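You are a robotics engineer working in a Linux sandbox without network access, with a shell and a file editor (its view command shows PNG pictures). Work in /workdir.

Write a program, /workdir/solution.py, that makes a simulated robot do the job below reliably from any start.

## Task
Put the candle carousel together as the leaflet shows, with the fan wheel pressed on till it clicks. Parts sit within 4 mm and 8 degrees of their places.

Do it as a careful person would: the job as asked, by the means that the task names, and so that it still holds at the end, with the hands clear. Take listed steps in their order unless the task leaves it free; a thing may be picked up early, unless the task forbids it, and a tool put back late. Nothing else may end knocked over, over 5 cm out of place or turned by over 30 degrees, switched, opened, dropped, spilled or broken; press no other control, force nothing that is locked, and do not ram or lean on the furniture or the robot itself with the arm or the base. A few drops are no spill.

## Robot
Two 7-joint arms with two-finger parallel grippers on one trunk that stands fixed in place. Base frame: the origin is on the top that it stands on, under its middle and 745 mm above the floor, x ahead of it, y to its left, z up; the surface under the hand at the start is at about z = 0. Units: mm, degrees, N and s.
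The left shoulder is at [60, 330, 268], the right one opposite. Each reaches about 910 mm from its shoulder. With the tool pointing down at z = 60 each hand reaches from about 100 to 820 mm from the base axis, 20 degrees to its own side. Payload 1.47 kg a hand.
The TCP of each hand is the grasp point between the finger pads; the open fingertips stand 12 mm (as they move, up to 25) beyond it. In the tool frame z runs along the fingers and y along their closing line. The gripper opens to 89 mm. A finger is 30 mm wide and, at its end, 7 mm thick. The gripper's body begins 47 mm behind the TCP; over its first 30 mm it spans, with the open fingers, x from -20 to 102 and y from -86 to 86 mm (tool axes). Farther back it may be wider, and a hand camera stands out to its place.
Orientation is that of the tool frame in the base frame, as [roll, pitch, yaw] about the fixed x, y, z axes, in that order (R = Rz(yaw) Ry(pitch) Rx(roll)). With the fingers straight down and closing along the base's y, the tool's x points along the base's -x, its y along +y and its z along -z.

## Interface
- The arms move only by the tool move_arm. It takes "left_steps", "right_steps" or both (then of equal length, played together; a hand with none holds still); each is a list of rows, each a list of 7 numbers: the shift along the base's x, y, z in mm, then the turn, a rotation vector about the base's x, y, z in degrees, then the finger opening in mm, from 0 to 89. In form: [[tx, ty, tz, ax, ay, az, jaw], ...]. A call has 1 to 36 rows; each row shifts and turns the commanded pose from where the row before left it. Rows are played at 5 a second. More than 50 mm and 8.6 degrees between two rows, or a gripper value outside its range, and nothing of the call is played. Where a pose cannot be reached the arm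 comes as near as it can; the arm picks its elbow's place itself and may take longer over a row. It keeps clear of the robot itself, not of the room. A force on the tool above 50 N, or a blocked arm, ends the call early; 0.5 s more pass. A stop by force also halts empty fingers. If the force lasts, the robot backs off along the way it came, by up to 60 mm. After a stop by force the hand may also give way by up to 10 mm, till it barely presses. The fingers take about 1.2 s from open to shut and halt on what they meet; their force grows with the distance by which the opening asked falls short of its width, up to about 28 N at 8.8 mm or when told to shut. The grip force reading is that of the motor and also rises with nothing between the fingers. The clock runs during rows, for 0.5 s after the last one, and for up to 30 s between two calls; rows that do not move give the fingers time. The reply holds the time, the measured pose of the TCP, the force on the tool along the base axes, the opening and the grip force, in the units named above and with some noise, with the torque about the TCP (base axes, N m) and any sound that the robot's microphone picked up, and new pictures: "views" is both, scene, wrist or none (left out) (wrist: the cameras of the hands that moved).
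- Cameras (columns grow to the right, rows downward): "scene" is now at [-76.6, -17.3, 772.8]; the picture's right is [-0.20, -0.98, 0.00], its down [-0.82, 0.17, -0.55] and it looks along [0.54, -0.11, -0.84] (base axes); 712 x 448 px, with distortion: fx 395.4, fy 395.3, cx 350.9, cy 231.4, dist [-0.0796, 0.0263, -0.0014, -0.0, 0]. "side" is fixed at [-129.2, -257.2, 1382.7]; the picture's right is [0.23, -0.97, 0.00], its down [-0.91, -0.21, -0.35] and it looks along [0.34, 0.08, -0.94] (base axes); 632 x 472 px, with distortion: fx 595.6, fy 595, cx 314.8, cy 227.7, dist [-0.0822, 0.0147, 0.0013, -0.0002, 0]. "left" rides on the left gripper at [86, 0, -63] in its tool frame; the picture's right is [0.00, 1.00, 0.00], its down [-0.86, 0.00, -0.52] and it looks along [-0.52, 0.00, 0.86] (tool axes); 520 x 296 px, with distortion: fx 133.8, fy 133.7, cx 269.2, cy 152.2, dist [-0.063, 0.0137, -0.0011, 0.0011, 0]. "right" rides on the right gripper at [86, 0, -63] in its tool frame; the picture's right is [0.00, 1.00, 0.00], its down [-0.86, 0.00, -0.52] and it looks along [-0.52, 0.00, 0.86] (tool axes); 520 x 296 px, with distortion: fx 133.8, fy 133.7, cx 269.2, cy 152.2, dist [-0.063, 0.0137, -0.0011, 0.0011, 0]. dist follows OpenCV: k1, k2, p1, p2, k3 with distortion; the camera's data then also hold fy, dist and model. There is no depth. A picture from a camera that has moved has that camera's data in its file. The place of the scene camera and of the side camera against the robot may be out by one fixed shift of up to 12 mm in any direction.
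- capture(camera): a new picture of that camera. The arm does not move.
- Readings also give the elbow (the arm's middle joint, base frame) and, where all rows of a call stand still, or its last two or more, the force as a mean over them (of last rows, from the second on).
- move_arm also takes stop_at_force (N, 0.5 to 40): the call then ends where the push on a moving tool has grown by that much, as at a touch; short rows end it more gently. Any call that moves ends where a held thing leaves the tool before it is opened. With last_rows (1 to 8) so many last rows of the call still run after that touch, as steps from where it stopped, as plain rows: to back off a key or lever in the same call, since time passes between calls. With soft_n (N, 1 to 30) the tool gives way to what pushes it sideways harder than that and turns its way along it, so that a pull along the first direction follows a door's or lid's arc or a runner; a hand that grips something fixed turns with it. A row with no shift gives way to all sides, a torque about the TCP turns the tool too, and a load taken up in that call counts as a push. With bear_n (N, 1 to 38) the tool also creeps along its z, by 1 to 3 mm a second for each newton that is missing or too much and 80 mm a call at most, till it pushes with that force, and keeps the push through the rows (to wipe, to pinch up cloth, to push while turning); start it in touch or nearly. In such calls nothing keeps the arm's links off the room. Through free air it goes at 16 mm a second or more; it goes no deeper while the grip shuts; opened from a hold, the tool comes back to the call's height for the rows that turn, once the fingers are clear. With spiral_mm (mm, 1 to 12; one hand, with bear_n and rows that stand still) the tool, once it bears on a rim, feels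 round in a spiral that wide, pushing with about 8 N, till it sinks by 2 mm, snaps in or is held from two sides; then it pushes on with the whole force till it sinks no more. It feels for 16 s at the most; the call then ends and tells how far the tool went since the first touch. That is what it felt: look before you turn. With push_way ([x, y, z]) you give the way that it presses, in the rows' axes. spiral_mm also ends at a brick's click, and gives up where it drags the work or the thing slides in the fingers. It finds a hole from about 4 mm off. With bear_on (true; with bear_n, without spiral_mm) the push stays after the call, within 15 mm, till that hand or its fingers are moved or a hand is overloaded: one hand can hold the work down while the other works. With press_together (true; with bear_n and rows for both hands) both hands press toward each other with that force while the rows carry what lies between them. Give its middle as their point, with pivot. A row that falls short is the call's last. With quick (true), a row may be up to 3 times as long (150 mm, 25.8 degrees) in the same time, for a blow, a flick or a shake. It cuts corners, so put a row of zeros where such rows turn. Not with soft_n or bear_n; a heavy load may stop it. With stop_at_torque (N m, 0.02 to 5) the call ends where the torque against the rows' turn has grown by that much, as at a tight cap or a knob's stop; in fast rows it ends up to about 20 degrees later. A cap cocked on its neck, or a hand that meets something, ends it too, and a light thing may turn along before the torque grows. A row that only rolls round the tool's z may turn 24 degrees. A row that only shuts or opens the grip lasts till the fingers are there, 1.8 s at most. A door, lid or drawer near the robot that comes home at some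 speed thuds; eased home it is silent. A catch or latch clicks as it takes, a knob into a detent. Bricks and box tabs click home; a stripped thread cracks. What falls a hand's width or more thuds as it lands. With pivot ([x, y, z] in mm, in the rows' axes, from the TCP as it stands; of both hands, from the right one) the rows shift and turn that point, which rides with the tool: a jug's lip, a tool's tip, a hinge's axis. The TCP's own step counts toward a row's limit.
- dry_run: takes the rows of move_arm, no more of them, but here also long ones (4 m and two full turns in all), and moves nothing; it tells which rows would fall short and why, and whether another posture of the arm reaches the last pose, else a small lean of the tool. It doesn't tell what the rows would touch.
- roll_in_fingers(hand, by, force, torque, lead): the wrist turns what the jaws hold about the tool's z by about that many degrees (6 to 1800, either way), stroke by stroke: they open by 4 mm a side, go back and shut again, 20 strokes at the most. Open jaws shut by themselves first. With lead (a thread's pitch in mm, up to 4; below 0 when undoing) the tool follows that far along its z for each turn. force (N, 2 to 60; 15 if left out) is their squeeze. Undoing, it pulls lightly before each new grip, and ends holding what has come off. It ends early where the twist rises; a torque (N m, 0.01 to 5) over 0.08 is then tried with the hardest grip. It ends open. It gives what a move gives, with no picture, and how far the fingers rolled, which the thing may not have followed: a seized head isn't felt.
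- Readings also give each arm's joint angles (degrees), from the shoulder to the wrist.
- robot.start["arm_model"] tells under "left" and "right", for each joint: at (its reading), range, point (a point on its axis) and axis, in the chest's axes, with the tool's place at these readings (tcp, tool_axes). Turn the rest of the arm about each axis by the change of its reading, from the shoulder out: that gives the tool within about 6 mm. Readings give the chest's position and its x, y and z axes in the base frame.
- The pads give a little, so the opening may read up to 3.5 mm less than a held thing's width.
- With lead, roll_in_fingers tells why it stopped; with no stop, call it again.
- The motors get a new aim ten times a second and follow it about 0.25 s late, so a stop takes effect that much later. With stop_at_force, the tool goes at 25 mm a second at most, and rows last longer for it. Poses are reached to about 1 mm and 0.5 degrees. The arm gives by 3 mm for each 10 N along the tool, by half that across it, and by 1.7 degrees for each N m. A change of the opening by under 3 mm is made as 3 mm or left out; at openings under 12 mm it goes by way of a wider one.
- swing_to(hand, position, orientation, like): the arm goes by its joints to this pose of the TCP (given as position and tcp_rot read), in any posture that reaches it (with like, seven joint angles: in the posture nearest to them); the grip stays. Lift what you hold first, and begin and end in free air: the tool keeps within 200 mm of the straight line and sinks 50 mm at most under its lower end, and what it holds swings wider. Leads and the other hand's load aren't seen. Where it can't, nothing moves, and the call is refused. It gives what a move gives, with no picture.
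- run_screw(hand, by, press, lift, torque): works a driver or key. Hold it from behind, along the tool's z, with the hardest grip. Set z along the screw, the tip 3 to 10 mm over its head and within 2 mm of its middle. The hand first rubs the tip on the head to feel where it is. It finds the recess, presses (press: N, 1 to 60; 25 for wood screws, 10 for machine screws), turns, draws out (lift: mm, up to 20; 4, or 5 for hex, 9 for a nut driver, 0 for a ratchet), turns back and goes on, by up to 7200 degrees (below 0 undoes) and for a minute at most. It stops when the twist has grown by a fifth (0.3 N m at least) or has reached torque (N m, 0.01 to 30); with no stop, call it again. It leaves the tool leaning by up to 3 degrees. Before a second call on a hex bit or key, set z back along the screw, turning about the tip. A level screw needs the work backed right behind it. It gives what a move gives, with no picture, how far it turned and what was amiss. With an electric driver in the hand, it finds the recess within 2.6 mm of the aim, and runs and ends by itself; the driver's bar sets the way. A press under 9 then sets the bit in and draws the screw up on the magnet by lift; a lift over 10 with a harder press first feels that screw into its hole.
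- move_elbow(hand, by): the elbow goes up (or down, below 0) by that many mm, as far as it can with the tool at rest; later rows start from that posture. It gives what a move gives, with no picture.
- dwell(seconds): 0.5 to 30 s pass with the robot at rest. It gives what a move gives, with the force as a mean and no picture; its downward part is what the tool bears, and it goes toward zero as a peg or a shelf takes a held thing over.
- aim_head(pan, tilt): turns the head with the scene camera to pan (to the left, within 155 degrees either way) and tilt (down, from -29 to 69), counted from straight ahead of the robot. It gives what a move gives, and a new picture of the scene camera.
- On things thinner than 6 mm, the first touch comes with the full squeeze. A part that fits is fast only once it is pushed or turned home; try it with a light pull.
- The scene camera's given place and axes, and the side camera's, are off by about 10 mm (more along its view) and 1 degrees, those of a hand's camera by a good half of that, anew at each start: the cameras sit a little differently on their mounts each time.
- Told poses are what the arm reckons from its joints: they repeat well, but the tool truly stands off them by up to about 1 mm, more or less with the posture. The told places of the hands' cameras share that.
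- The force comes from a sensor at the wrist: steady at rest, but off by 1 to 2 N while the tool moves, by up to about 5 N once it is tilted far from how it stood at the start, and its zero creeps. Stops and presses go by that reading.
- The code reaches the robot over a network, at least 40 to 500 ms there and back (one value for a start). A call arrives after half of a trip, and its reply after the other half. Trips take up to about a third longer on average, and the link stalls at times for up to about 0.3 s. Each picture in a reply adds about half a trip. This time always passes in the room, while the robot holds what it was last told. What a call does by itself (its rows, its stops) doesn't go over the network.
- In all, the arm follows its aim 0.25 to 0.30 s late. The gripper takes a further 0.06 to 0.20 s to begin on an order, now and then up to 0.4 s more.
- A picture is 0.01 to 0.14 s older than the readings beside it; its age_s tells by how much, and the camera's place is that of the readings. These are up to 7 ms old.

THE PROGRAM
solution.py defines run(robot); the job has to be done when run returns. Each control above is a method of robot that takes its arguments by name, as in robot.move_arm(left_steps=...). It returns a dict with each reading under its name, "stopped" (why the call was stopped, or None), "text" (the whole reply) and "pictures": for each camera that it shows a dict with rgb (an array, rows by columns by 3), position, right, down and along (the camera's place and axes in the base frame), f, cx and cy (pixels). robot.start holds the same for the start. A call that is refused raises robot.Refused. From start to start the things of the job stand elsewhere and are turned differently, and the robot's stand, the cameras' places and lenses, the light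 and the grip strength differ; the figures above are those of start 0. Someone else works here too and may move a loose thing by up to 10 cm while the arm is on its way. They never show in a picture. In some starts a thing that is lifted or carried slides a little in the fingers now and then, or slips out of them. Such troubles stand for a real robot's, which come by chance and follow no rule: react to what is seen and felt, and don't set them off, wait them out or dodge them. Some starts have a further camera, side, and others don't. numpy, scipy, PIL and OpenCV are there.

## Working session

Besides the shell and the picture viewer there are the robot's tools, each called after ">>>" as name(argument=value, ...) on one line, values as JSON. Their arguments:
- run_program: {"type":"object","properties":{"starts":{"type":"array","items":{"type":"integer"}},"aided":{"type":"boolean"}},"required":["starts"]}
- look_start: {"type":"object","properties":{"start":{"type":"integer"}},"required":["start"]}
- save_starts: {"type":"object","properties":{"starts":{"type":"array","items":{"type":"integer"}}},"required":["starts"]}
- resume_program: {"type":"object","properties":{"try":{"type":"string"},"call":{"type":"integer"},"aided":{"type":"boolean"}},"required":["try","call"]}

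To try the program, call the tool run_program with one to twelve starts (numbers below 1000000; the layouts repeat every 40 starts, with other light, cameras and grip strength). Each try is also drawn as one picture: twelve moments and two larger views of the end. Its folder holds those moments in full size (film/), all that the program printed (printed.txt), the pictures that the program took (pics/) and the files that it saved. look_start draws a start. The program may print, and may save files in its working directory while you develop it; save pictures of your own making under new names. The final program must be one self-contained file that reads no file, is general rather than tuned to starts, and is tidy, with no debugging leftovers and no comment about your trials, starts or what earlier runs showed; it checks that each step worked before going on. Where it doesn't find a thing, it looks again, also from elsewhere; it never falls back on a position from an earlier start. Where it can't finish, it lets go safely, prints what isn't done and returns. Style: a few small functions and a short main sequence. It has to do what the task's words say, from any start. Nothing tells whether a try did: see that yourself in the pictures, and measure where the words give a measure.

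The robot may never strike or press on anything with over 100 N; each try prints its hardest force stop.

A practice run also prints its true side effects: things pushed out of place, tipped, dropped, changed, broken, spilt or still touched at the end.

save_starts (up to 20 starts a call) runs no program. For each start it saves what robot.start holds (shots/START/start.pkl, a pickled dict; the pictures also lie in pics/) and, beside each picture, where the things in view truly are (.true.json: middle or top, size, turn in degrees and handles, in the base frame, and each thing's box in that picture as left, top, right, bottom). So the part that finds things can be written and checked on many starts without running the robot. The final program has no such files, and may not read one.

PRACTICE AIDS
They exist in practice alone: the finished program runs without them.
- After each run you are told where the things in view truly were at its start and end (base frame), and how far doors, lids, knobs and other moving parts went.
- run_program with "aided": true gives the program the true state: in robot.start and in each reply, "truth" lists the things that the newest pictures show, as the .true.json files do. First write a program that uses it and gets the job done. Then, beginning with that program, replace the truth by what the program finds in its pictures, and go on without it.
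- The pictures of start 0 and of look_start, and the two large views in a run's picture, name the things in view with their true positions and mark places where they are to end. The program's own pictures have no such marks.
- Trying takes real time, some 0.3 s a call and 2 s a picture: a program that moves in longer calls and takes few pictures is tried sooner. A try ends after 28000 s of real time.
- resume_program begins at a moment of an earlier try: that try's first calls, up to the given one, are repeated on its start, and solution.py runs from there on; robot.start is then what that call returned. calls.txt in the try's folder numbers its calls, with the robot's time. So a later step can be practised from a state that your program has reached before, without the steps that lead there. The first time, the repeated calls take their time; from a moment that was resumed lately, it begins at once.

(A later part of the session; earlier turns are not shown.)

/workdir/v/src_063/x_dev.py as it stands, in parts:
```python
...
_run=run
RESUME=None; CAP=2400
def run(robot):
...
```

```bash
cd /workdir; cat src/p4_cell.py; cat src/p1_shapes.py
```

```text
# ---------------------------------------------------------------- the cell, and moving about in it

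class Cell:
    """The two arms and what is known of the things around them."""

    def __init__(self, robot):
        self.robot = robot
        self.arms = left, right = Arm(robot, 'left'), Arm(robot, 'right')
        left.other, right.other = right, left
        self.fixed, self.built, self.loose = [Thing('robot', np.eye(4))], [], []
        self.table = None
        self.set_walls(670, 490, -660)

    def set_walls(self, far, left, right):
        self.low, self.high = np.array([-900., right, -6]), np.array([far, left, 2000.])
        self.arms[0].wall, self.arms[1].wall = left, right

    def things(self, but=None):
        held = [arm.held for arm in self.arms if arm.held]
        return [thing for thing in self.fixed + self.built + self.loose if thing is not but and thing not in held]

    def middle(self):
        return (self.low[1] + self.high[1]) / 2

    def over_table(self, height):
        """Two corners of the box in which parts may lie."""
        return (20, self.low[1], 0), (*self.high[:2], height)

    def part(self, kind):
        return next(thing for thing in self.built + self.fixed if thing.kind == kind)

    def holder(self):
        return next((arm for arm in self.arms if arm.held), None)

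    def nearer_arm(self, point):
        return self.arms[int(point[1] < self.middle())]

    def parking(self, arm):
        tool = pose((270, self.middle() + arm.sign * min(430, self.high[1] - self.middle() - 140), 400)) @ pointing_down(0)
        return tool, arm.reach(tool[None])[0][0]

    def room(self, arm, but=None, parked=True):
        """The room for an arm, with the other arm parked or else as it stands."""
        posture = self.parking(arm.other)[1] if parked else arm.other.joints
        points = np.concatenate([arm.other.body(posture)] + [thing.points() for thing in self.things(but)])
        return Room(points, self.low, self.high, posture)

    def views(self, pictures, but=None):
        """The pictures, with all else that is known to be in them."""
        things = self.things(but) + [arm.held for arm in self.arms if arm.held not in (None, but)]
        return [View(picture, things + [picture.arm.other.hand()], self.table) for picture in pictures]


class Room:
    """Points to keep clear of, within walls, and the other arm's posture. Gaps count up to FAR."""
    FAR = 35
    BERTH = 175  # The robot lets no hand come nearer than this to the middle of the other upper arm.

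    def __init__(self, points, low=-np.inf, high=np.inf, posture=None):
        self.columns, self.low, self.high, self.posture = np.ascontiguousarray(points.T, np.float32), low, high, posture
        self.tree = cKDTree(points, balanced_tree=False)

    def wall_gap(self, points):
        return np.minimum(points - self.low, self.high - points).min((-1, -2))

    def gap(self, points, radius=0):
        nearest = self.tree.query(points, distance_upper_bound=self.FAR + radius)[0].min(-1)
        return np.minimum(np.minimum(nearest, self.wall_gap(points)) - radius, self.FAR)

    def hand_gap(self, tools, jaw):
        boxes, corners = hand_boxes(jaw), placed(tools, hand_corners(jaw))
        gaps = np.minimum(self.wall_gap(corners), self.FAR)
        points = within(self.columns, corners, self.FAR)
        middles, halves = np.float32([boxes.mean(2).T, np.ptp(boxes, axis=2).T / 2])[..., None]
        for k in np.flatnonzero(gaps > 0):
            tool = np.float32(tools[k, :3])
            near = within(tool[:, :3].T @ (points - tool[:, 3:]), np.swapaxes(boxes, 1, 2), gaps[k])
            beyond = np.maximum(abs(near[:, None] - middles) - halves, 0) ** 2
            gaps[k] = np.sqrt(sum(beyond).min(initial=gaps[k] ** 2))
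        return gaps

    def link_gap(self, arm, joints):
        pairs = zip(arm.marks(joints), arm.other.marks(self.posture[None])[::-1])
        berths = [length(own[:, :, None] - others).min((1, 2)) - self.BERTH for own, others in pairs]
        spine, drift = arm.spine(joints), 3 * (-48 - joints[:, 1]).clip(0, 15)  # A folded arm swings its elbow out by itself.
        return np.min([self.gap(spine, LINK_RADIUS), self.wall_gap(spine) - LINK_RADIUS - drift, *berths], 0)

    def arm_gap(self, arm, tools, joints):
        return np.minimum(self.hand_gap(tools, arm.width), self.link_gap(arm, joints))

    def load_gap(self, arm, tools):
        """The gap of the hand together with what it holds."""
        gaps = self.hand_gap(tools, arm.width)
        if arm.held:
            gaps = np.minimum(gaps, self.gap(placed(tools @ inverse(arm.grip.tool), arm.held.shape.skin[::5])))
        return gaps


def within(columns, corners, margin):
    """Of some points, given as columns, those inside the box around the corners."""
    corners = np.float32(corners).reshape(-1, 3, 1)
    return columns.compress(((columns > corners.min(0) - margin) & (columns < corners.max(0) + margin)).all(0), 1)


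def lowest(arm, tool):
    """The height of the lowest point of the hand and its load."""
    points = hand_corners(arm.width)
    if arm.held:
        points = np.r_[points, local(arm.grip.tool, arm.held.shape.corners)]
    return placed(tool, points)[:, 2].min()


class Router:
    """Finds an arm's way to a goal: a straight move into the open, one or more swings, and a straight move in."""

    def __init__(self, cell, arm, goal, joints):
        self.arm, self.room, self.ends = arm, cell.room(arm, parked=False), ((arm.tool, arm.joints), (goal, joints))
        self.link_margin = min(*self.room.link_gap(arm, np.array([arm.joints, joints])) - 8, 10)
        self.inside = np.array([320, cell.middle() + 150 * arm.sign, 0])

    def way_out(self, end, posture, level, pull):
        """A pose in the open, at least this high, that a free straight line joins with the given one; and its posture."""
        arm, room = self.arm, self.room
        margin = min(room.load_gap(arm, end[None])[0] - 2, 8)
        for aside in np.r_[np.outer((0, -70, -150), end[:3, 2]), ring(80, 0, range(0, 360, 60))[:, :3, 3]]:
            top = shifted(end, aside + pull * (self.inside - end[:3, 3] * FLAT))
            top = raised(top, max(0, level - lowest(arm, top)))
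            leg = np.linspace(end, top, int(apart(end, top) / 12) + 2)
            if room.load_gap(arm, top[None])[0] > 25 and all(room.load_gap(arm, tool[None])[0] > margin for tool in leg):
                joints, strain = arm.follow(top[None], posture[None], 12)
                if np.isfinite(strain[0]) and room.link_gap(arm, np.linspace(posture, joints[0], 4)).min() > self.link_margin:
                    return top, joints[0]
        return None

    def can_swing(self, first, last):
        distance = apart(*self.arm.chain(np.array([first, last]))[0])
        swing = np.linspace(first, last, int(max(distance / 25, abs(last - first).max() / 10)) + 2)
        return (self.room.link_gap(self.arm, swing).min() > self.link_margin
                and self.room.load_gap(self.arm, self.arm.chain(swing)[0]).min() > 25)

    def roundabout(self, exits, entries):
        """The way with the fewest swings through some random postures in the open."""
        places = self.inside + CHANCE.uniform((-190, -300, 220), (220, 300, 560), (70, 3))
        joints, strain = self.arm.reach(pose(places) @ pointing_down(*CHANCE.uniform((-110, -20), (110, 20), (70, 2)).T))
        stops, ways = joints[strain < 20], [(top, [posture]) for top, posture in exits]
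        for top, postures in ways:
            for _, last in entries:
                if self.can_swing(postures[-1], last):
                    return top, postures[1:] + [last]
            reached = np.array([self.can_swing(postures[-1], stop) for stop in stops], bool)
            ways += [(top, postures + [stop]) for stop in stops[reached]]
            stops = stops[~reached]
        return None

    def way(self, detour):
        """The pose that ends the first straight move and the postures to swing to, as low and direct as can be."""
        exits, entries = [], []
        for level, pull in itertools.product(range(100, 400, 55), (0, .3, .6)[detour:]):
            out, back = (self.way_out(end, posture, level, pull) for end, posture in self.ends)
            if out and back and self.can_swing(out[1], back[1]):
                return out[0], [back[1]]
            exits += [out] * bool(out)
            entries += [back] * bool(back)
        return entries and self.roundabout(exits[::-2], entries[::-4])


def travel(cell, arm, goal, joints):
    """Bring a hand to a pose without touching anything. Where the robot balks, a wider way is tried."""
    arm.goal, joints = goal, arm.follow(goal[None], joints[None], 12)[0][0]
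    if cell.room(arm).load_gap(arm, goal[None])[0] <= 0:
        raise NoWay(f'the goal of the {arm.side} hand is not free')
    for detour in range(3):
        way = Router(cell, arm, goal, joints).way(detour)
        if way and not (arm.cross(way[0]) and all(map(arm.swing, way[1]))):
            continue
        if way and arm.cross(goal):
            return
        break
    raise NoWay(f'no free way for the {arm.side} hand')


def edge_out(cell, arm, count=120):
    """Make a short free move that gives a hemmed-in arm more room, if it can toward its parking place."""
    room, steps = cell.room(arm, parked=False), CHANCE.uniform(-1, 1, (count, 6)) * np.repeat([60, 8], 3)
    legs = nudged(arm.tool, np.linspace(0, steps * CHANCE.uniform(.2, 1, (count, 1)), 8))
    joints, strain = arm.follow(legs[-1], np.tile(arm.joints, (count, 1)), 12)
    postures = np.linspace(arm.joints, joints, 8)
    gaps = np.array([np.minimum(room.load_gap(arm, tools), room.link_gap(arm, each)) for tools, each in zip(legs, postures)])
    free = np.isfinite(strain) & (gaps.min(0) > np.minimum(gaps[0] - 1, 8)) & (gaps[-1] > 0)
    if free.any():
        arm.glide(legs[-1, free][np.argmax((gaps[-1] - apart(legs[-1], cell.parking(arm)[0]) / 5)[free])], pace=12)


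def park(cell, arm):
    """Take an arm out of the way. If the other arm hems it in, that one goes first; if both are stuck, they edge apart."""
    for count, mover in enumerate([arm, arm.other] * 8):
        try:
            if apart(mover.tool, cell.parking(mover)[0]) > 20:
                travel(cell, mover, *cell.parking(mover))
            if mover is arm:
                return
        except NoWay:
            if count > 1:
                edge_out(cell, mover)
    raise NoWay(f'the {arm.side} arm is hemmed in')


def unfold(cell, arm):
    """From the start to the parking place: the wrist unwinds and the elbow comes up. One that sticks out comes up first."""
    if abs(arm.joints[2]) > 85:
        arm.lift_elbow()
        arm.cross(raised(arm.tool, 380 - arm.tool[2, 3]))
        if not arm.swing(arm.reach(arm.tool[None])[0][0]) or abs(arm.joints[2]) > 85:
            raise Trouble(f'the {arm.side} elbow does not come up')
    arm.cross(shifted(arm.tool, (-40, 0, 360 - arm.tool[2, 3])))
    unwound = arm.chain(arm.joints[None] * [1, 1, 1, 1, 1, 1, .2])[0][0]
    arm.cross(shifted(unwound, cell.parking(arm)[0][:3, 3] - unwound[:3, 3]))
    arm.lift_elbow()


def go(cell, arm, goal, joints=None):
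    """Travel to a pose, with the other arm out of the way."""
    park(cell, arm.other)
    travel(cell, arm, goal, arm.reach(goal[None])[0][0] if joints is None else joints)


# ---------------------------------------------------------------- shapes
# A shape is a list of convex pieces; a piece is a colour and a stack of rings of points.

def turned(colour, *profile, at=(0, 0, 0)):
    """A round piece from (height, radius) pairs."""
    angles = np.linspace(0, 2 * np.pi, 20 if max(r for _, r in profile) < 24 else 72, endpoint=False)
    return colour, np.array([np.c_[r * np.cos(angles), r * np.sin(angles), h + 0 * angles] for h, r in profile]) + at


def slab(colour, outline, low, high):
    return colour, np.array([np.c_[outline, np.full(len(outline), z)] for z in (low, high)], float)


def block(colour, x, y, z):
    return slab(colour, [(x[0], y[0]), (x[1], y[0]), (x[1], y[1]), (x[0], y[1])], *z)


def hole(radius, x, y, z):
    return turned('dark', (0, radius), at=(x, y, z))


def posed(where, *pieces):
    return [(colour, placed(where, rings)) for colour, rings in pieces]


def round_about(count, *pieces):
    return [piece for k in range(count) for piece in posed(turn('z', 360 * k / count), *pieces)]


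def skin(rings, spacing):
    """Points all over the surface of a piece."""
    ends = rings[[0, -1]].mean(1, keepdims=True) + 0 * rings[:1]
    grid = np.concatenate([ends[:1], rings, ends[1:]])
    grid = np.concatenate([grid, grid[:, :1]], 1)
    for _ in range(2):
        counts = (length(np.diff(grid, axis=0)).max(1) / spacing).astype(int) + 1
        grid = np.concatenate([np.linspace(a, b, n + 1) for a, b, n in zip(grid, grid[1:], counts)]).swapaxes(0, 1)
    points = grid.reshape(-1, 3)
    return points[np.unique(np.round(points / spacing), axis=0, return_index=True)[1]]


class Shape:
    def __init__(self, pieces, spacing=3.):
        self.spacing = spacing
        self.corners = np.concatenate([rings.reshape(-1, 3) for _, rings in pieces])
        self.ends = np.cumsum([0] + [rings.size // 3 for _, rings in pieces])
        self.heights = np.array([rings[..., 2].mean() for _, rings in pieces])
        self.colours = np.array([list(COLOURS).index(colour) for colour, _ in pieces])
        skins = [skin(rings, spacing) for _, rings in pieces]
        self.skin = np.concatenate(skins)
        self.skin_colours = np.repeat(self.colours, [len(points) for points in skins])
        self.middle = (self.corners.min(0) + self.corners.max(0)) / 2
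        self.radius = length(self.corners - self.middle).max()

    def probes(self, count, spread):
        """Points on the shape and points just off it, and the colour that each of them has or lacks."""
        on = CHANCE.choice(len(self.skin), count)
        around = self.skin[CHANCE.choice(len(self.skin), 99 * count)] + CHANCE.normal(0, spread, (99 * count, 3))
        gap, nearest = cKDTree(self.skin).query(around)
        off = np.flatnonzero((gap > 4) & (gap < 11))[:count]
        return np.array([self.skin[on], around[off]]), self.skin_colours[np.array([on, nearest[off]])]


# Middle and spread of each colour: greenness, blueness and brightness against the table's.
COLOURS = {
    'dark': ((-.05, -.2, -1.7), (.15, .5, .4)),
    'table': ((0, -.1, -.1), (.02, .15, .35)),
    'white': ((-.09, -.1, .1), (.025, .14, .4)),
    'wood': ((-.085, -.6, .1), (.025, .2, .4)),
    'tray': ((-.22, -.72, -.3), (.035, .22, .4)),
    'red': ((-.72, -1.35, -.1), (.2, .45, .4)),
    'green': ((.38, -.15, -.9), (.13, .22, .4)),
    'gold': ((.12, -1.45, -.1), (.1, .4, .45)),
}
TABLE, WHITE, WOOD, GOLD = 1, 2, 3, 7
NEARBY = len(COLOURS)  # Added to a colour's number: that colour within a pixel.
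FURNITURE = 'base', 'rack', 'tray', 'leaflet'

BASE_TOP, DISC_TOP = 18., 28.5
POST_RING, CANDLE_RING, FIGURE_RING, VANE_RING = 64., 83., 30.5, 20.


def leaflet_pieces():
    tiles = [block('white', (0, 1), (y, y + 70), (z, z + 78)) for y in range(-210, 210, 70) for z in range(0, 312, 78)]
    return posed(pose((0, 0, 5.6), (0, 30.4, 0)), *tiles)


def vane_pieces():
    blade = slab('wood', [(48, -8), (95.5, -18.5), (102, -13.5), (102, 13.5), (95.5, 18.5), (48, 8)], -1, 1)
    return [block('wood', (-3.6, 3.6), (-2.3, 2.3), (0, 10)), block('wood', (-6, 50), (-5, 5), (10, 22)),
            *posed(pose((0, 0, 16), (30, 0, 0)), blade)]


def wheel_pieces():
    rim = slab('red', [(56, -4.9), (56, 4.9), (63.8, 5.6), (63.8, -5.6)], -4.6, 0)
    socket = block('dark', (VANE_RING - 4.15, VANE_RING + 4.15), (-3.15, 3.15), (0, 0))
    spoke = posed(turn('z', 30), block('red', (29, 57), (-2, 2), (-4.7, -.9)))
    return [turned('red', (-25, 12), (-14.5, 12)), turned('red', (-14.5, 30), (0, 30)), hole(4, 0, 0, 0),
            *round_about(36, rim), *round_about(6, socket, *spoke)]


SHAPES = {
    'leaflet': Shape(leaflet_pieces(), 8.),
    'stand': Shape([block('white', (5, 200), (-212, 212), (0, 6))], 8.),
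    'rack': Shape([block('tray', (-144, 125), (-14, 259), (0, 8.5)), block('tray', (-144, 125), (-14, 12), (8.5, 26.5)),
                   block('tray', (-144, 125), (37.5, 45), (8.5, 26.5)),
                   turned('tray', (8.5, 22), (26, 22), at=(-70, 184, 0))], 5.),
    'tray': Shape([block('tray', (-125, 125), (-115, 115), (0, 20.5))], 5.),
    'robot': Shape([turned('dark', (0, 70), (130, 70)), turned('dark', (130, 35), (700, 35)),
                    *(turned('white', (0, 65), (200, 65), at=(60, y, 0)) for y in (-330, 330))], 8.),
    'base': Shape([turned('wood', (3, 100), (BASE_TOP, 100)), hole(5, 0, 0, BASE_TOP),
                   *round_about(3, hole(5, POST_RING, 0, BASE_TOP), turned('gold', (.9, 13.3), at=(-CANDLE_RING, 0, BASE_TOP)),
                                hole(7.2, -CANDLE_RING, 0, BASE_TOP + 1))], 5.),
    'turntable': Shape([turned('wood', (0, 3), (1.5, 4.5), (15.5, 4.5)), turned('red', (15.5, 48), (DISC_TOP, 48)),
                        turned('wood', (DISC_TOP, 7), (82, 7), (85, 4)), turned('wood', (85, 4), (159, 4)),
                        *round_about(3, hole(4.1, FIGURE_RING, 0, DISC_TOP))]),
    'fir': Shape([turned('wood', (0, 2.5), (1.5, 4), (8, 4)), turned('tray', (8, 6.5), (14.5, 6.5)),
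                  turned('green', (14.5, 13), (31, 8)), turned('green', (31, 10.8), (44, 6)),
                  turned('green', (44, 8), (62, .8))], 2.),
    'snowman': Shape([turned('wood', (0, 2.5), (1.5, 4), (8, 4)),
                      turned('white', (8, 8.5), (12, 11), (19, 12.5), (25, 11), (30, 7)), turned('red', (30, 7.7), (33, 7.7)),
                      turned('white', (33, 7), (38, 9), (43, 7.5), (46, 4)), turned('dark', (46, 8.8), (47.5, 8.8)),
                      turned('dark', (47.5, 5.8), (56, 5.8))], 2.),
    'bell': Shape([turned('wood', (0, 2.5), (1.5, 4), (8, 4)), turned('gold', (8, 13), (11, 13), (16, 10)),
                   turned('gold', (16, 10), (26, 9), (34, 7.8), (38, 6), (41, 3.3)), turned('wood', (41, 3.3), (49, 3.3))], 2.),
    'post': Shape([turned('wood', (0, 3), (1.5, 4.5), (13.5, 4.5)), turned('wood', (13.5, 9), (25, 9), (28, 6.5)),
                   turned('wood', (28, 6.5), (37, 8.2), (88, 8.2), (96, 6.5)), turned('wood', (96, 6.5), (99, 9), (113.5, 9)),
                   turned('wood', (113.5, 4.5), (125.5, 4.5), (127, 3))]),
    'crown': Shape([turned('green', (-10, 17.5), (0, 17.5)), hole(5.1, 0, 0, 0),
                    *round_about(3, block('green', (0, 76), (-12, 12), (-10, 0)), hole(5.6, POST_RING, 0, 0))]),
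    'candle': Shape([turned('red', (0, 5.5), (1.5, 7), (68, 7), (74, 2))]),
    'wheel': Shape(wheel_pieces()),
    'vane': Shape(vane_pieces(), 2.),
    'finial': Shape([turned('gold', (0, 2.3), (1.5, 3.7), (9, 3.7)), turned('gold', (9, 7.8), (13, 7.8), (15, 4.7)),
                     turned('gold', (15, 4.7), (24, 4.7)),
                     turned('gold', (24, 4), (27, 7), (32, 8.5), (37, 7), (40, 3)), turned('gold', (40, 1.8), (49, 1.8))], 2.),
}

KIT = {'turntable': 1, 'wheel': 1, 'crown': 1, 'candle': 3, 'post': 3, 'vane': 6, 'fir': 1, 'snowman': 1, 'bell': 1, 'finial': 1}

TWINS = 'bell', 'finial'  # These look alike from afar.

# Turns and shifts about a shape's middle that a search may take for the right pose.
LOOKALIKES = {
    'base': turn('z', [0, 30, 60, 90]), 'turntable': turn('z', [0, 30, 60, 90]),
    'crown': turn('x', [0]), 'tray': turn('x', [0]), 'rack': turn('x', [0]),
    'leaflet': pose([(x, y, 0) for x in (-30, 0, 30) for y in (-30, 0, 30)]),
    'wheel': np.concatenate([turn('z', [0, 20, 40]), turn('z', [0, 20, 40]) @ turn('x', 180)]),
    'vane': (pose((0, 0, 3)) @ np.r_[turn('x', range(0, 360, 45)), turn('x', range(0, 360, 90)) @ turn('z', 180)]
             @ pose((0, 0, -3))),
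}

EYE = np.array([86., 0, -63])  # The hand camera's place in the tool frame.


def tip_reach(jaw):
    """How far the fingertips stand beyond the TCP at this opening."""
    return np.sqrt(61.7 ** 2 - ((jaw - 14) / 2) ** 2) - 37


def hand_boxes(jaw):
    """The gripper as boxes in the tool frame: the spans along x, y and z of each."""
    tip, gap = tip_reach(jaw), jaw / 2
    finger = [((-15.5, 15.5), (gap, gap + 6.5), (tip - 9, tip)), ((-15.5, 15.5), (gap, gap + 12), (tip - 39, tip - 9)),
              ((-14, 14), (gap, gap + 30), (tip - 50, tip - 39)), ((-14, 14), (0, gap + 48), (tip - 85, tip - 50))]
    body = [((-30, 30), (-55, 55), (-80, -47)), ((-38, 38), (-55, 55), (-150, -80)), ((-58, -30), (-25, 25), (-117, -70)),
            ((30, 110), (-18, 18), (-110, -58)), ((-45, 45), (-45, 45), (-290, -150))]
    return np.array(finger + [(x, (-y[1], -y[0]), z) for x, y, z in finger] + body)


def hand_corners(jaw):
    """The corners of those boxes, eight by eight."""
    return hand_boxes(jaw)[:, [0, 1, 2], np.array(list(itertools.product((0, 1), repeat=3)))].reshape(-1, 3)


@functools.lru_cache(8)
def hand_shape(jaw):
    return Shape([block('dark', *box) for box in hand_boxes(jaw)], 5.)


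class Thing:
    def __init__(self, kind, where, sure=1., shape=None):
        self.kind, self.pose, self.sure, self.shape = kind, where, sure, shape or SHAPES[kind]

    def middle(self):
        return placed(self.pose, self.shape.middle[None])[0]

    def points(self):
        return placed(self.pose, self.shape.skin)
```

```bash
cd /workdir; head -5 runs/066_start357/calls.txt; grep -n -iE "left the|stopp" runs/066_start357/calls.txt | head -20; cat fake.py; cat src/p6_look.py
```

```text
1 1.4 s move_arm
2 5.0 s move_arm
3 5.9 s move_elbow
4 7.1 s move_arm
5 10.9 s move_arm
# offline planning helpers
import pickle,time,sys,os
exec(''.join(open('/workdir/src/'+f).read() for f in sorted(os.listdir('/workdir/src')) if f[0]=='p'))
np.set_printoptions(suppress=True,precision=1,linewidth=170)
def ypr(T): return np.r_[T[:3,3],Rotation.from_matrix(T[:3,:3]).as_euler('xyz',degrees=True)]
def tilt(T): return np.degrees(np.arccos(np.clip(T[2,2],-1,1)))
class Fake:
    class Refused(Exception): pass
    def __init__(s,n): s.start=pickle.load(open(f'/workdir/shots/{n}/start.pkl','rb'))
def fake_cell(n):
    things,table=pickle.load(open(f'/workdir/v/th{n}.pkl','rb')); c=Cell(Fake(n)); things=[Thing(t.kind,t.pose,t.sure) for t in things]
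    c.table=table; c.set_walls(*table.max(0)[:2],table[:,1].min())
    c.fixed=[t for t in things if t.kind in('robot','rack','tray','leaflet','stand')]; c.built=[t for t in things if t.kind=='base']; c.loose=[t for t in things if t.kind in KIT]
    return c
def gdesc(g):
    z=g.tool[:3,2]; tip=placed(g.tool,np.array([[0,0,tip_reach(g.width)]]))[0]
    return 'c%.1f w%.0f tip%s z%s x%s'%(g.cost,g.width,tip.round().astype(int),z.round(1),g.tool[:3,0].round(1))
class Kin(Fake):
    """teleporting robot"""
    def __init__(s,n):
        super().__init__(n); s.st=dict(s.start); s.arms={k:Arm(s,k) for k in('left','right')}; s.calls=0; s.arms['left'].wall=2000; s.arms['right'].wall=-2000
    def put(s,side,q,w=None):
        a=s.arms[side]; T=a.chain(q[None])[0][0]; s.calls+=1
        s.st.update({side+'_position':T[:3,3],side+'_tcp_rot':Rotation.from_matrix(T[:3,:3]).as_euler('xyz',degrees=True),side+'_joint angles':q,'stopped':None})
        if w is not None: s.st[side+'_gripper_width']=w
        a.read(s.st); return dict(s.st)
    def move_arm(s,**k):
        side='left' if 'left_steps' in k else 'right'; a=s.arms[side]; T=a.tool; q=a.joints
        for r in k[side+'_steps']: T=nudged(T,np.array(r[:6])); q=a.follow(T[None],q[None],4)[0][0]
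        return s.put(side,q,r[6])
    def swing_to(s,hand,position,orientation,like): return s.put(hand,np.array(like))


# ---------------------------------------------------------------- looking

def overview(cell, jitter=0, height=250):
    """Pictures of the whole table from this height, or from higher up where something is in the way."""
    half, pictures = cell.high[1] - cell.middle(), []
    for arm in cell.arms:
        room = cell.room(arm)
        for x, y in ((260, .1), (440, .1), (440, .41), (260, .41), (260, .72), (440, .72)):
            tool = pose((x, cell.middle() + arm.sign * y * half, height)) @ pointing_down(-90 * arm.sign)
            tool = nudged(tool, jitter * CHANCE.uniform(-1, 1, 6) * [60, 20, 0, 0, 0, 50])
            tools = raised(tool + np.zeros((6, 1, 1)), np.arange(0, 180, 30)[:, None])
            try:
                go(cell, arm, tools[room.hand_gap(tools, 89).argmax()])
                arm.set_jaw(89)
                pictures.append(arm.picture())
            except Trouble as trouble:
                print('A view is left out:', trouble)
    if not pictures:
        raise Trouble('no hand gets a view of the table')
    return pictures


def calibrate(cell, arm, base, pictures):
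    """Find out how a hand camera truly sits, from close pictures of the base. Returns the base."""
    pictures = [picture for picture in pictures if picture.arm is arm]
    for x, y, z, yaw, tilt in ((0, 0, 105, -100, 0), (0, 0, 105, -40, 0), (0, 0, 105, 50, 0), (-40, 60, 135, -50, 25)):
        above = pose((*base.pose[:2, 3] + [x, arm.sign * y], 230)) @ pointing_down(arm.sign * yaw, tilt)
        go(cell, arm, above)
        arm.glide(raised(above, z - 230), pace=5, stop_at_force=5)
        pictures.append(arm.picture())
        arm.glide(above)
    views = cell.views(pictures, base)
    where, _ = fit(base.shape, base.pose, views, (16, 12, 8, 6), UPRIGHT / [3, 3, 1, 1, 1, 3000], calibrate=True)
    where = examine('base', where, views).pose
    return Thing('base', *fit(base.shape, where, views, (4, 3, 3, 2, 2, 1.5, 1.5, 1.5), UPRIGHT, calibrate=True))


def find_furniture(cell, kind, pictures):
    views = cell.views(pictures)
    poses = search(kind, views, (100, cell.low[1], 0), (*cell.high[:2], 30))
    return max((examine(kind, where, views) for where in poses[:2]), key=lambda thing: thing.sure)


def find_parts(cell, pictures):
    """Find all the parts that are not yet in their places. Those by the base come first, before the carousel overhangs them."""
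    kinds = collections.Counter(KIT) - collections.Counter(thing.kind for thing in cell.built)
    cell.loose = find(kinds.elements(), pictures, cell.fixed + cell.built, cell.table, *cell.over_table(140))
    cell.loose.sort(key=lambda part: length(part.middle() - cell.part('base').middle()))


def survey(cell):
    """Get to know the table, the cameras, the furniture and the parts."""
    for arm in cell.arms:
        unfold(cell, arm)
    for jitter in (0, 1, 1):
        pictures = overview(cell, jitter)
        cell.table = find_table(pictures)
        base = find_furniture(cell, 'base', pictures)
        bases = [calibrate(cell, arm, base, pictures) for arm in cell.arms]
        if min(each.sure for each in bases) > .3 and apart(bases[0].pose, bases[1].pose) < 5:
            break
    else:
        raise Trouble('the base is not found')
    cell.table = find_table(pictures)
    cell.set_walls(*np.sort(cell.table[:, :2], 0)[2], np.sort(cell.table[:, 1])[1])
    cell.built.append(bases[0])
    for kind in ('rack', 'tray', 'leaflet'):
        cell.fixed.append(find_furniture(cell, kind, pictures))
    cell.fixed.append(Thing('stand', cell.fixed[-1].pose))
    find_parts(cell, pictures)


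def vantages(arm, room, spots, distance, liked):
    """Poses for a close look at some spots: the tools, their postures, their costs and their directions from there."""
    middle = (spots.min(0) + spots.max(0)) / 2
    yaw, tilt, far = np.array(list(itertools.product(range(0, 360, 20), (liked, liked + 20, liked + 40), (1, 1.35, 1.9)))).T
    retreats = pose(np.outer(far * distance, (.276, 0, -.961)) - EYE)
    tools = pose(middle) @ pointing_down(yaw + CHANCE.uniform(0, 20), tilt) @ retreats
    eyes = placed(tools, EYE[None])
    rays = spots + unit(eyes - spots) * np.arange(12, 140, 4)[:, None, None, None]
    hidden = (room.tree.query(rays, distance_upper_bound=3)[0] < 3).any(0).mean(1)
    joints, strain = arm.reach(tools)
    folded = (-45 - joints[:, 1]).clip(0) + (joints[:, 3] - 160).clip(0)
    costs = 3 * far + 6 * hidden + (tilt - liked) / 40 + strain / 20 + folded / 5
    return tools, joints, np.where(room.arm_gap(arm, tools, joints) > 20, costs, np.inf), unit(eyes[:, 0] - middle)


def visit(cell, arm, tools, joints, costs):
    """Travel to the cheapest of these poses that there is a way to. Returns its number, or None."""
    for best in np.argsort(costs)[:min(5, np.isfinite(costs).sum())]:
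        try:
            travel(cell, arm, tools[best], joints[best])
            return best
        except NoWay:
            continue
    return None


def close_ups(cell, part, count=2):
    """Pictures of a part from nearby and from sides that lie across each other, as far as there is room."""
    arm = cell.nearer_arm(part.middle())
    park(cell, arm.other)
    spots = CHANCE.choice(part.points(), 30)
    tools, joints, costs, sides = vantages(arm, cell.room(arm), spots, 1.2 * part.shape.radius + 105, -30)
    pictures, planes = [], unit(np.cross(sides, part.pose[:3, 2]))
    while len(pictures) < count and (best := visit(cell, arm, tools, joints, costs)) is not None:
        pictures.append(arm.picture())
        costs = costs + 6 * (1 - angle(sides, sides[best]) / 70).clip(0) + 2 * (planes @ planes[best]) ** 2
    return pictures


def watchers(cell, arm, mouth, seated):
    """Bring the other hand's camera beside a seat, out of the way of the work. Returns the arms that see the seat."""
    points = arm.held.points()
    spots = [CHANCE.choice(points[points[:, 2] < points[:, 2].min() + height], 12) for height in (15, 45)]
    spots = np.concatenate([*spots, mouth + CHANCE.normal((0, 0, 3), (3, 3, 0), (12, 3))])
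    tools, joints, costs, sides = vantages(arm.other, cell.room(arm.other, parked=False), spots, 150, -45)
    for tool in (seated, backed(seated, arm.grip.standoff)):
        swept = Room(arm.body(arm.joints) + (tool - arm.tool)[:3, 3], posture=arm.joints)
        costs[swept.arm_gap(arm.other, tools, joints) < 18] = np.inf
    placed_well = visit(cell, arm.other, tools, joints, costs - 4 * abs(sides @ arm.tool[:3, 1])) is not None
    return [arm, arm.other] if placed_well else [arm]


def levelled(part, views):
    """The part set upright, if the views agree with that nearly as well."""
    if angle(part.pose[:3, 2], UP) < 15:
        level = nudged(part.pose @ pose(part.shape.middle), np.r_[0, 0, 0, np.degrees(np.cross(part.pose[:3, 2], UP))])
        upright = best_fit(part.kind, [level @ pose(-part.shape.middle)], views, (3, 2, 1.5, 1.5), (30, 30, 30, .01, .01, 30))
        if upright.sure > part.sure - .1:
            return upright
    return part


def recognise(cell, kind, where, views):
    """The part that the views show at about this pose. A free seat there is preferred if it fits nearly as well."""
    part = levelled(examine(kind, where, views), views)
    for seat in free_seats(cell, STEP_OF[kind]):
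        if length((seat - where)[:3, 3]) < 12:
            seated = best_fit(kind, [seat], views, (3, 2, 1.5, 1.5), (1, 1, .3, .3, .3, .3))
            if seated.sure > max(.25, part.sure - .1):
                return seated
    return part


def look_closer(cell, part):
    """Measure a loose part from close by, or find it round about. Returns None if it is not to be seen."""
    for _ in range(3):
        pictures, aim = close_ups(cell, part), part.middle()
        if not pictures:
            break
        if pictures[0].arm.setbacks:
            track_furniture(cell, aim, pictures)
        cell.loose.remove(part)
        views, kinds = cell.views(pictures), wanted(cell, part.kind)
        offers = [recognise(cell, kind, part.pose, views) for kind in kinds]
        if seats_under(cell, offers[0]):
            cell.loose.append(offers[0])
            return offers[0]
        if max(offer.sure for offer in offers) < .7:
            low, high = np.clip([aim * FLAT - 140, aim + 140], *cell.over_table(aim[2] + 80))
            offers += [levelled(offer, views) for offer in find(kinds, pictures, cell.things(), cell.table, low, high)]
        part = max(offers, key=lambda offer: offer.sure)
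        if part.sure < .35:
            return None
        cell.loose.append(part)
        if length(part.middle() - aim) < 25:
            return part
    return None


def wanted(cell, kind):
    """This kind, and the one that may be taken for it while that is still loose."""
    return [kind] + [twin for twin in TWINS if kind in TWINS and twin != kind and all(thing.kind != twin for thing in cell.built)]


def candidates(cell, kind):
    """What may be a part of this kind: the known ones, then what new looks show, however faintly, or what sits in a seat."""
    for height in (None, 250, 180):
        traces = []
        if height:
            pictures = overview(cell, 1, height)
            find_parts(cell, pictures)
            traces = search(kind, cell.views(pictures), *cell.over_table(140))
            traces = [*free_seats(cell, STEP_OF[kind]), *traces[length((traces - cell.part('base').pose)[:, :2, 3]) > 130][:3]]
        yield from [thing for each in wanted(cell, kind) for thing in cell.loose if thing.kind == each]
        for where in traces:
            cell.loose.append(Thing(kind, where))
            yield cell.loose[-1]


def locate(cell, kind):
    """A loose part of this kind, well measured."""
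    for candidate in candidates(cell, kind):
        part = look_closer(cell, candidate)
        if part and part.kind == kind:
            return part
    raise Trouble(f'no {kind} is to be seen')


def move_carousel(cell, reference, measured):
    """Shift all that is built with one of its parts, and turn what turns with that part."""
    step = step_between(reference.pose, measured)
    about = pose(reference.pose[:3, 3])
    for thing in cell.built:
        spin = step[5] * ((thing.kind in SPINNING) == (reference.kind in SPINNING))
        thing.pose = shifted(about @ turn('z', spin) @ inverse(about) @ thing.pose, step[:3] * FLAT)


def refit(thing, views):
    """Fit an upright thing from several starts, since a shadow may pass for its edge. Small moves are preferred."""
    if thing.kind in SPINNING:
        moves, reaches = turn('z', [0, -10, 10, -22, 22, -45, 45]), (6, 4, 3, 2, 2, 1.5)
    else:
        moves, reaches = pose([0 * UP, *ring(7, 0, range(0, 360, 60))[:, :3, 3]]), (3, 2, 1.5, 1.5)
    fits = [fit(thing.shape, thing.pose @ move, views, reaches, UPRIGHT / [6, 6, 1, 1, 1, 6]) for move in moves]
    steps = step_between(thing.pose, np.array([where for where, _ in fits]))
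    return fits[np.argmax([score for _, score in fits] - length(steps[:, :2]) / 100 - abs(steps[:, 5]) / 2000)]


def track(cell, kind, pictures):
    """Measure where the carousel stands and how it is turned, by one of its parts."""
    reference = cell.part(kind)
    views = cell.views(pictures, reference)
    where, score = refit(reference, views)
    if score > .25:
        move_carousel(cell, reference, where)
    elif kind != 'base':
        track(cell, 'base', pictures)
    else:
        centre = reference.pose[:3, 3]
        base = examine('base', search('base', views, centre - (200, 200, 0), centre + (200, 200, 30))[0], views)
        if base.sure > .4:
            choices = base.pose @ turn('z', [0, 120, 240])
            move_carousel(cell, reference, choices[angle(choices[:, :3, 0], reference.pose[:3, 0]).argmin()])


def track_furniture(cell, spot, pictures):
    """Measure the rack or the tray anew if it is next to a spot, since a failed grip or push may have moved it."""
    for thing in map(cell.part, ('rack', 'tray')):
        if length(thing.points() - spot).min() < 40:
            where, score = refit(thing, cell.views(pictures, thing))
            if score > .3:
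                thing.pose = where


def register(cell, picture, thing, spot):
    """Correct a picture's place, so that it shows a thing round a spot just where it is taken to be. Returns how well it does."""
    views = cell.views([picture], thing)
    where, score = fit(thing.shape, thing.pose, views, (3, 2, 1.5, 1.5), (2, 2, .01, .01, .01, .01), near=spot)
    picture.told, picture.tool = shifted([picture.told, picture.tool], thing.pose[:3, 3] - where[:3, 3])
    return score


def measure_held(cell, arm, pictures):
    """Measure how the part sits in the fingers. Only a second camera can tell whether it has slid or tipped."""
    part, axes = arm.held, arm.tool[:3, :3]
    views = [view for view in cell.views(pictures, part) if view.outline(part.shape, part.pose)]
    if len(views) < 2:
        slips, slack = [part.pose], (.5, 1, .1, .1, .1, .1)
    else:
        pad, slack = arm.tool @ pose((0, 0, 15)), (3, 2, 3, .7, 2, .7)
        tips = pad @ turn('y', [0, -7, 7, -15, 15, -28, 28]) @ inverse(pad)
        slips = [tip @ raised(part.pose, -slide) for slide in (0, 5, 10) for tip in tips]
    if views:
        poses = np.array([fit(part.shape, slip, views, (4, 3, 2, 2, 1.5), slack, axes)[0] for slip in slips])
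        scores = np.array([[fit(part.shape, where, [view], (1.5,))[1] for view in views] for where in poses])
        merits = scores.mean(1) + .15 * contrast(views, poses, part.shape.probes(300, 8))
        best = np.argmax(merits + .06 * (np.arange(len(poses)) == 0))
        if scores[best].max() > .2:
            arm.hold(part, poses[best])
```

```bash
cd /workdir; cat rv.py; cat src/p3_arm.py; ls runs/066_start357/pics | tail -8; ls -d runs/*start357 runs/*start37 runs/*start77 runs/*start237 runs/*start277 runs/*start317 2>/dev/null
```

```text
# offline view of a development run
from fake import *
_src=open('/workdir/src/x_dev.py').read(); exec(_src[_src.index('def snap'):_src.index('class Proxy')])
class Run:
    def __init__(s,name):
        s.name=name; s.n=int(name.split('start')[1]); s.pics={}; s.states=[]; s.calls=[]; f=open(f'/workdir/runs/{name}/data.pkl','rb')
        try:
            while 1:
                r=pickle.load(f)
                if r[0]=='pic': s.pics[r[1]]=r
                elif r[0]=='call': s.calls.append(r)
                else: s.states.append(r)
        except (EOFError,pickle.UnpicklingError): pass
        s.robot=Fake(s.n%40)
    def cell(s,st): c=Cell(s.robot); restore(c,st); return c
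    def state(s,call,name=None): return s.cell([r for r in s.states if r[2]==call and name in(None,r[1])][0][4])
    def pic(s,k,cell=None):
        _,_,call,side,d,png,st,truth=s.pics[k]; c=s.cell(st); a=c.arms[side=='right']
        p=Picture(dict(d,rgb=cv2.imdecode(png,1)),a); p.truth=truth; p.n=k
        if cell: p.arm=cell.arms[side=='right']
        return c,p
def draw(c,p,things,size=400,pad=12,box=None,lines=True,gain=None,views=None):
    px=np.concatenate([p.project(placed(t.pose,t.shape.corners))[0] for t in things]) if box is None else np.array(box)
    lo=np.maximum(px.min(0)-pad,0).astype(int); hi=np.minimum(px.max(0)+pad,p.size).astype(int)
    if (hi-lo).min()<5: return np.zeros((10,10,3),np.uint8)
    sc=size/(hi-lo).max(); im=p.rgb[lo[1]:hi[1],lo[0]:hi[0],::-1].astype(float); gain=gain or 235/np.percentile(im,99.5)
    im=cv2.resize((255*(im*gain/255).clip(0,1)**.8).astype(np.uint8),None,fx=sc,fy=sc,interpolation=cv2.INTER_CUBIC)
    for t in things if lines else ():
        own=[x for x in c.things()+[a.held for a in c.arms if a.held] if x.kind==t.kind and apart(x.pose,t.pose)<15]
        o=c.views([p],t if t in own or not own else own[0])[0].outline(t.shape,t.pose)
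        if o is None: continue
        for uv in o[1]: cv2.circle(im,tuple(((uv-lo+.5)*sc-.5).round().astype(int).tolist()),0 if sc<4.5 else 1,(255,255,0),-1)
    im=im[::-1,::-1].copy(); cv2.putText(im,str(p.n),(3,14),0,.5,(255,255,255)); return im
def tile(ims,cols,out='/workdir/v/m.png'):
    h=max(i.shape[0] for i in ims);w=max(i.shape[1] for i in ims)
    rows=-(-len(ims)//cols);M=np.zeros((rows*h,cols*w,3),np.uint8)
    for k,i in enumerate(ims): M[k//cols*h:k//cols*h+i.shape[0],k%cols*w:k%cols*w+i.shape[1]]=i
    cv2.imwrite(out,M)
def plan_view(c,extra=(),scale=.55,arms=True):
    im=np.full((int(900*scale),int(1500*scale),3),255,np.uint8)
    def px(P): return np.c_[(750-P[:,1])*scale,(800-P[:,0])*scale].astype(int)
    def dots(P,col):
        q=px(P); ok=(q>=0).all(1)&(q[:,0]<im.shape[1])&(q[:,1]<im.shape[0]); im[q[ok,1],q[ok,0]]=col
    cv2.rectangle(im,tuple(px(c.high[None])[0].tolist()),tuple(px(c.low[None])[0].tolist()),(0,0,0))
    for t in c.fixed: dots(t.points(),(170,170,170))
    for t in c.built: dots(t.points(),(0,150,0))
    for t in c.loose: dots(t.points(),(0,0,255))
    for a in c.arms if arms else (): dots(a.body(a.joints),(255,100,0))
    for P in extra: dots(P,(255,0,255))
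    return im


# ---------------------------------------------------------------- arms

LINK_RADIUS = 60
BALL = LINK_RADIUS * unit(CHANCE.normal(size=(60, 3)))


class Arm:
    """One arm: its readings, its kinematics and its plain moves."""

    def __init__(self, robot, side):
        self.robot, self.side = robot, side
        self.sign = 1 if side == 'left' else -1
        model = robot.start['arm_model'][side]
        chest = np.eye(4)
        chest[:3] = np.c_[np.transpose(robot.start['chest axes']), robot.start['chest position']]
        self.zero = np.array(model['at'], float)
        self.limits = np.array(model['range'], float).T
        self.limits[0, [1, 5]] = -80, 5  # The elbow stays high and the wrist never flips.
        self.pivots = placed(chest, np.array(model['point'], float))
        self.axes = unit(np.array(model['axis'], float) @ chest[:3, :3].T)
        self.flange = np.eye(4)
        self.flange[:3] = np.c_[np.transpose(model['tool_axes']), model['tcp']]
        self.flange = chest @ self.flange
        self.mount_error = np.eye(4)
        self.table_colour = self.wall = self.other = self.held = self.grip = self.tare = None
        self.jaw, self.clicks, self.setbacks = 89., 0, []
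        self.read(robot.start)
        self.goal = self.tool

    def read(self, reply, aim=np.eye(4)):
        """Take in a reply. The hand's aim is steadier than its reading, so moves start from it where the two agree."""
        self.tool = pose(reply[self.side + '_position'])
        self.tool[:3, :3] = Rotation.from_euler('xyz', reply[self.side + '_tcp_rot'], degrees=True).as_matrix()
        self.aim = aim if length(step_between(aim, self.tool)) < 1.3 and not reply['stopped'] else self.tool
        self.force = np.array(reply[self.side + '_wrist_force'], float)
        self.width = reply[self.side + '_gripper_width']
        self.joints = np.array(reply[self.side + '_joint angles'], float)
        self.clicks += any(sound in reply['text'].partition('heard')[2] for sound in ('snap', 'click'))
        if self.held:
            self.held.pose = self.tool @ inverse(self.grip.tool)
            if self.width < max(self.grip.width - 5, self.grip.width / 3) or 'left the tool' in str(reply['stopped']):
                part, self.held = self.held, None
                part.pose = raised(part.pose, -part.points()[:, 2].min())
                raise Trouble(f'the {part.kind} slipped out')
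        return reply

    def hold(self, part, where):
        """Take note that the hand holds a part, which has this pose now."""
        self.held, part.pose = part, where
        self.grip = self.grip._replace(tool=inverse(where) @ self.tool)

    def chain(self, joints):
        """Tool poses, joint places and joint axes for a stack of joint angles."""
        frame, places, axes = np.tile(np.eye(4), (len(joints), 1, 1)), [], []
        turns = pose(rotvec=(joints - self.zero).T[..., None] * self.axes[:, None])
        for pivot, axis, joint in zip(self.pivots, self.axes, turns):
            places.append(placed(frame, pivot[None])[:, 0])
            axes.append(frame[:, :3, :3] @ axis)
            frame = frame @ shifted(joint, pivot - joint[:, :3, :3] @ pivot)
        return frame @ self.flange, np.stack(places, 1), np.stack(axes, 1)

    def spine(self, joints):
        """Points along the middle of the links, from the elbow to the wrist, where the forearm bends out to one side."""
        tools, places, axes = self.chain(joints)
        elbow, wrist, along = places[:, 3], places[:, 4], axes[:, 4]
        bend = wrist + ((elbow - wrist) * along).sum(1, keepdims=True) * along
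        housing = elbow - 45 * axes[:, 3], elbow + 45 * axes[:, 3]
        neck = [wrist + back * along + out * axes[:, 5] for back, out in ((0, 38), (55, 35), (110, 15))]
        return np.stack([places[:, 2], *housing, *np.linspace(bend, wrist, 9), *neck, backed(tools, 235)[:, :3, 3]], 1)

    def marks(self, joints):
        """Points along the upper arm, and points on the hand, for a stack of joint angles."""
        tools, places, _ = self.chain(joints)
        upper = np.linspace(places[:, 0], places[:, 2], 5, axis=1)
        hand = placed(tools, np.array([(0, 0, 0), (0, 0, -120), (0, 0, -235), (75, 0, -80)]))
        return np.concatenate([upper, upper[:, :1] - 80 * UP], 1), np.concatenate([hand, places[:, 4:5]], 1)

    def hand(self):
        return Thing('hand', self.tool, shape=hand_shape(round(self.width)))

    def body(self, joints):
        """Points all over the arm in this posture; as it stands, with its load."""
        if joints is self.joints:
            load = [thing.points() for thing in (self.hand(), self.held) if thing]
        else:
            load = [placed(self.chain(joints[None])[0][0], hand_shape(89).skin)]
        spine = self.spine(joints[None])[0]
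        spine = np.r_[spine, np.linspace(self.pivots[0], spine[0], 6)]
        return np.concatenate([*(spine[:, None] + BALL), *load])

    def follow(self, goals, joints, rounds=25):
        """Joint angles for the goals, from these on, and how strained each posture is. The elbow shuns the wall."""
        weights = np.array([1, 1, 1, 5, 5, 5, .2])
        for _ in range(rounds):
            tools, places, axes = self.chain(joints)
            beyond = (self.sign * (places[:, 2, 1:2] - self.wall) + LINK_RADIUS + 50).clip(0)
            error = np.c_[step_between(tools, goals), -self.sign * beyond] * weights
            levers = np.radians(np.cross(axes, tools[:, None, :3, 3] - places))
            elbow = np.radians(np.cross(axes, places[:, 2:3] - places))[..., 1] * (np.arange(7) < 2) * (beyond > 0)
            jacobian = np.dstack([levers, axes, elbow]) * weights
            tight = joints - np.clip(joints, self.limits[0] + 25, self.limits[1] - 25)
            stiffness = .2 + (tight / 15) ** 2
            pull = jacobian @ error[..., None] - (stiffness * tight / 3 + .1 * joints * (np.arange(7) == 2))[..., None]
            change = np.linalg.solve(jacobian @ np.swapaxes(jacobian, 1, 2) + stiffness[..., None] * np.eye(7), pull)[..., 0]
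            change *= 25 / np.maximum(25, abs(change).max(1, keepdims=True))
            joints = np.clip(joints + change, self.limits[0] + 6, self.limits[1] - 6)
        wrist = (abs(joints[:, 4]) - 80).clip(0) / 4 + (45 - joints[:, 5]).clip(0) + abs(joints[:, 6]) / 50
        strain = length(tight) + .5 * abs(joints[:, 2]) + wrist
        return joints, np.where(length(error[:, :6]) < 4, strain, np.inf)

    def reach(self, goals):
        """The least strained elbow-up posture for each goal, and its strain."""
        heading = bearing(backed(goals, 150)[:, :3, 3] - self.pivots[0])
        twist = (bearing(goals[:, :3, 1]) - heading + 270) % 360 - 180
        seeds = np.array([[0, -10, 0, 120, roll, bend, 0] for roll, bend in ((0, 60), (70, 55), (-70, 55))])
        seeds = seeds[:, None] + self.sign * (np.outer(-heading, np.eye(7)[0]) + np.outer(.9 * twist, np.eye(7)[6]))
        joints, strain = self.follow(np.tile(goals, (3, 1, 1)), seeds.reshape(-1, 7))
        best = strain.reshape(3, -1).argmin(0) * len(goals) + np.arange(len(goals))
        return joints[best], strain[best]

    def play(self, steps, **options):
        rows = [[*map(float, step), float(self.jaw)] for step in steps]
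        try:
            reply = self.robot.move_arm(**{self.side + '_steps': rows}, **options)
        except self.robot.Refused as refusal:
            raise Trouble(f'the robot refused a move: {refusal}') from refusal
        return self.read(reply, functools.reduce(nudged, np.array(steps), self.aim))

    def glide(self, goal, pace=35, **options):
        """Move along a straight line. Returns why the move was stopped, if it was."""
        step = step_between(self.aim, goal)
        count = int(max(length(step[:3]) / pace, length(step[3:]) / 8)) + 1
        for first in range(0, count, 36):
            stopped = self.play([step / count] * min(36, count - first), **options)['stopped']
            if stopped:
                return stopped
        return None

    def approach(self, goal):
        """Move slowly to a pose close by that has to be reached."""
        for _ in range(2):
            if not self.glide(goal, pace=12) and apart(self.tool, goal) < 1.3:
                return
        if apart(self.tool, goal) > 2.5:
            raise Trouble(f'the {self.side} hand did not get to its place')

    def arrived(self, goal, stopped):
        if stopped:
            raise Trouble(f'the {self.side} hand was held up: {stopped}')
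        return length(step_between(self.tool, goal)) < 5

    def cross(self, goal):
        """Move along a straight line that is taken to be free. Returns whether the robot went all the way."""
        return self.arrived(goal, length(step_between(self.tool, goal)) > 3 and self.glide(goal))

    def swing(self, joints):
        """Move by the joints, in short stretches so that the way is the planned one. Returns whether that worked."""
        for posture in np.linspace(self.joints, joints, int(abs(joints - self.joints)[:6].max() / 50) + 2)[1:]:
            way = self.chain(np.linspace(self.joints, posture, int(abs(posture - self.joints).sum() / 16) + 2))[0]
            angles = Rotation.from_matrix((way[-1] @ turn('x', .02))[:3, :3]).as_euler('xyz', degrees=True)
            try:
                reply = self.robot.swing_to(hand=self.side, position=way[-1, :3, 3].tolist(),
                                            orientation=angles.tolist(), like=posture.tolist())
                arrived = self.arrived(way[-1], self.read(reply, way[-1])['stopped'])
            except self.robot.Refused:
                arrived = all(map(self.cross, way[1:]))
            if not arrived:
                return False
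        return True

    def lift_elbow(self):
        self.read(self.robot.move_elbow(hand=self.side, by=200))

    def rest(self, **options):
        return self.play(np.zeros((2, 6)), **options)

    def set_jaw(self, jaw):
        if jaw != self.jaw:
            self.jaw = jaw
            self.play(np.zeros((3, 6)))

    def picture(self):
        reply = self.rest(views='wrist')
        self.tare = self.force
        return Picture(reply['pictures'][self.side], self)

    def load(self):
        """How much more the hand bears than at its last picture."""
        self.rest()
        return (self.tare - self.force)[2]
993_left.json
993_left.png
995_left.json
995_left.png
997_left.json
997_left.png
999_left.json
999_left.png
runs/016_start37
runs/031_start77
runs/043_start237
runs/055_start277
runs/061_start317
runs/066_start357
```

```bash
cd /workdir; sed -i 's/^RESUME=None; CAP=2400/RESUME=None; CAP=1000/' src/x_dev.py; ./build.sh
```

```text
2014 solution.py
```

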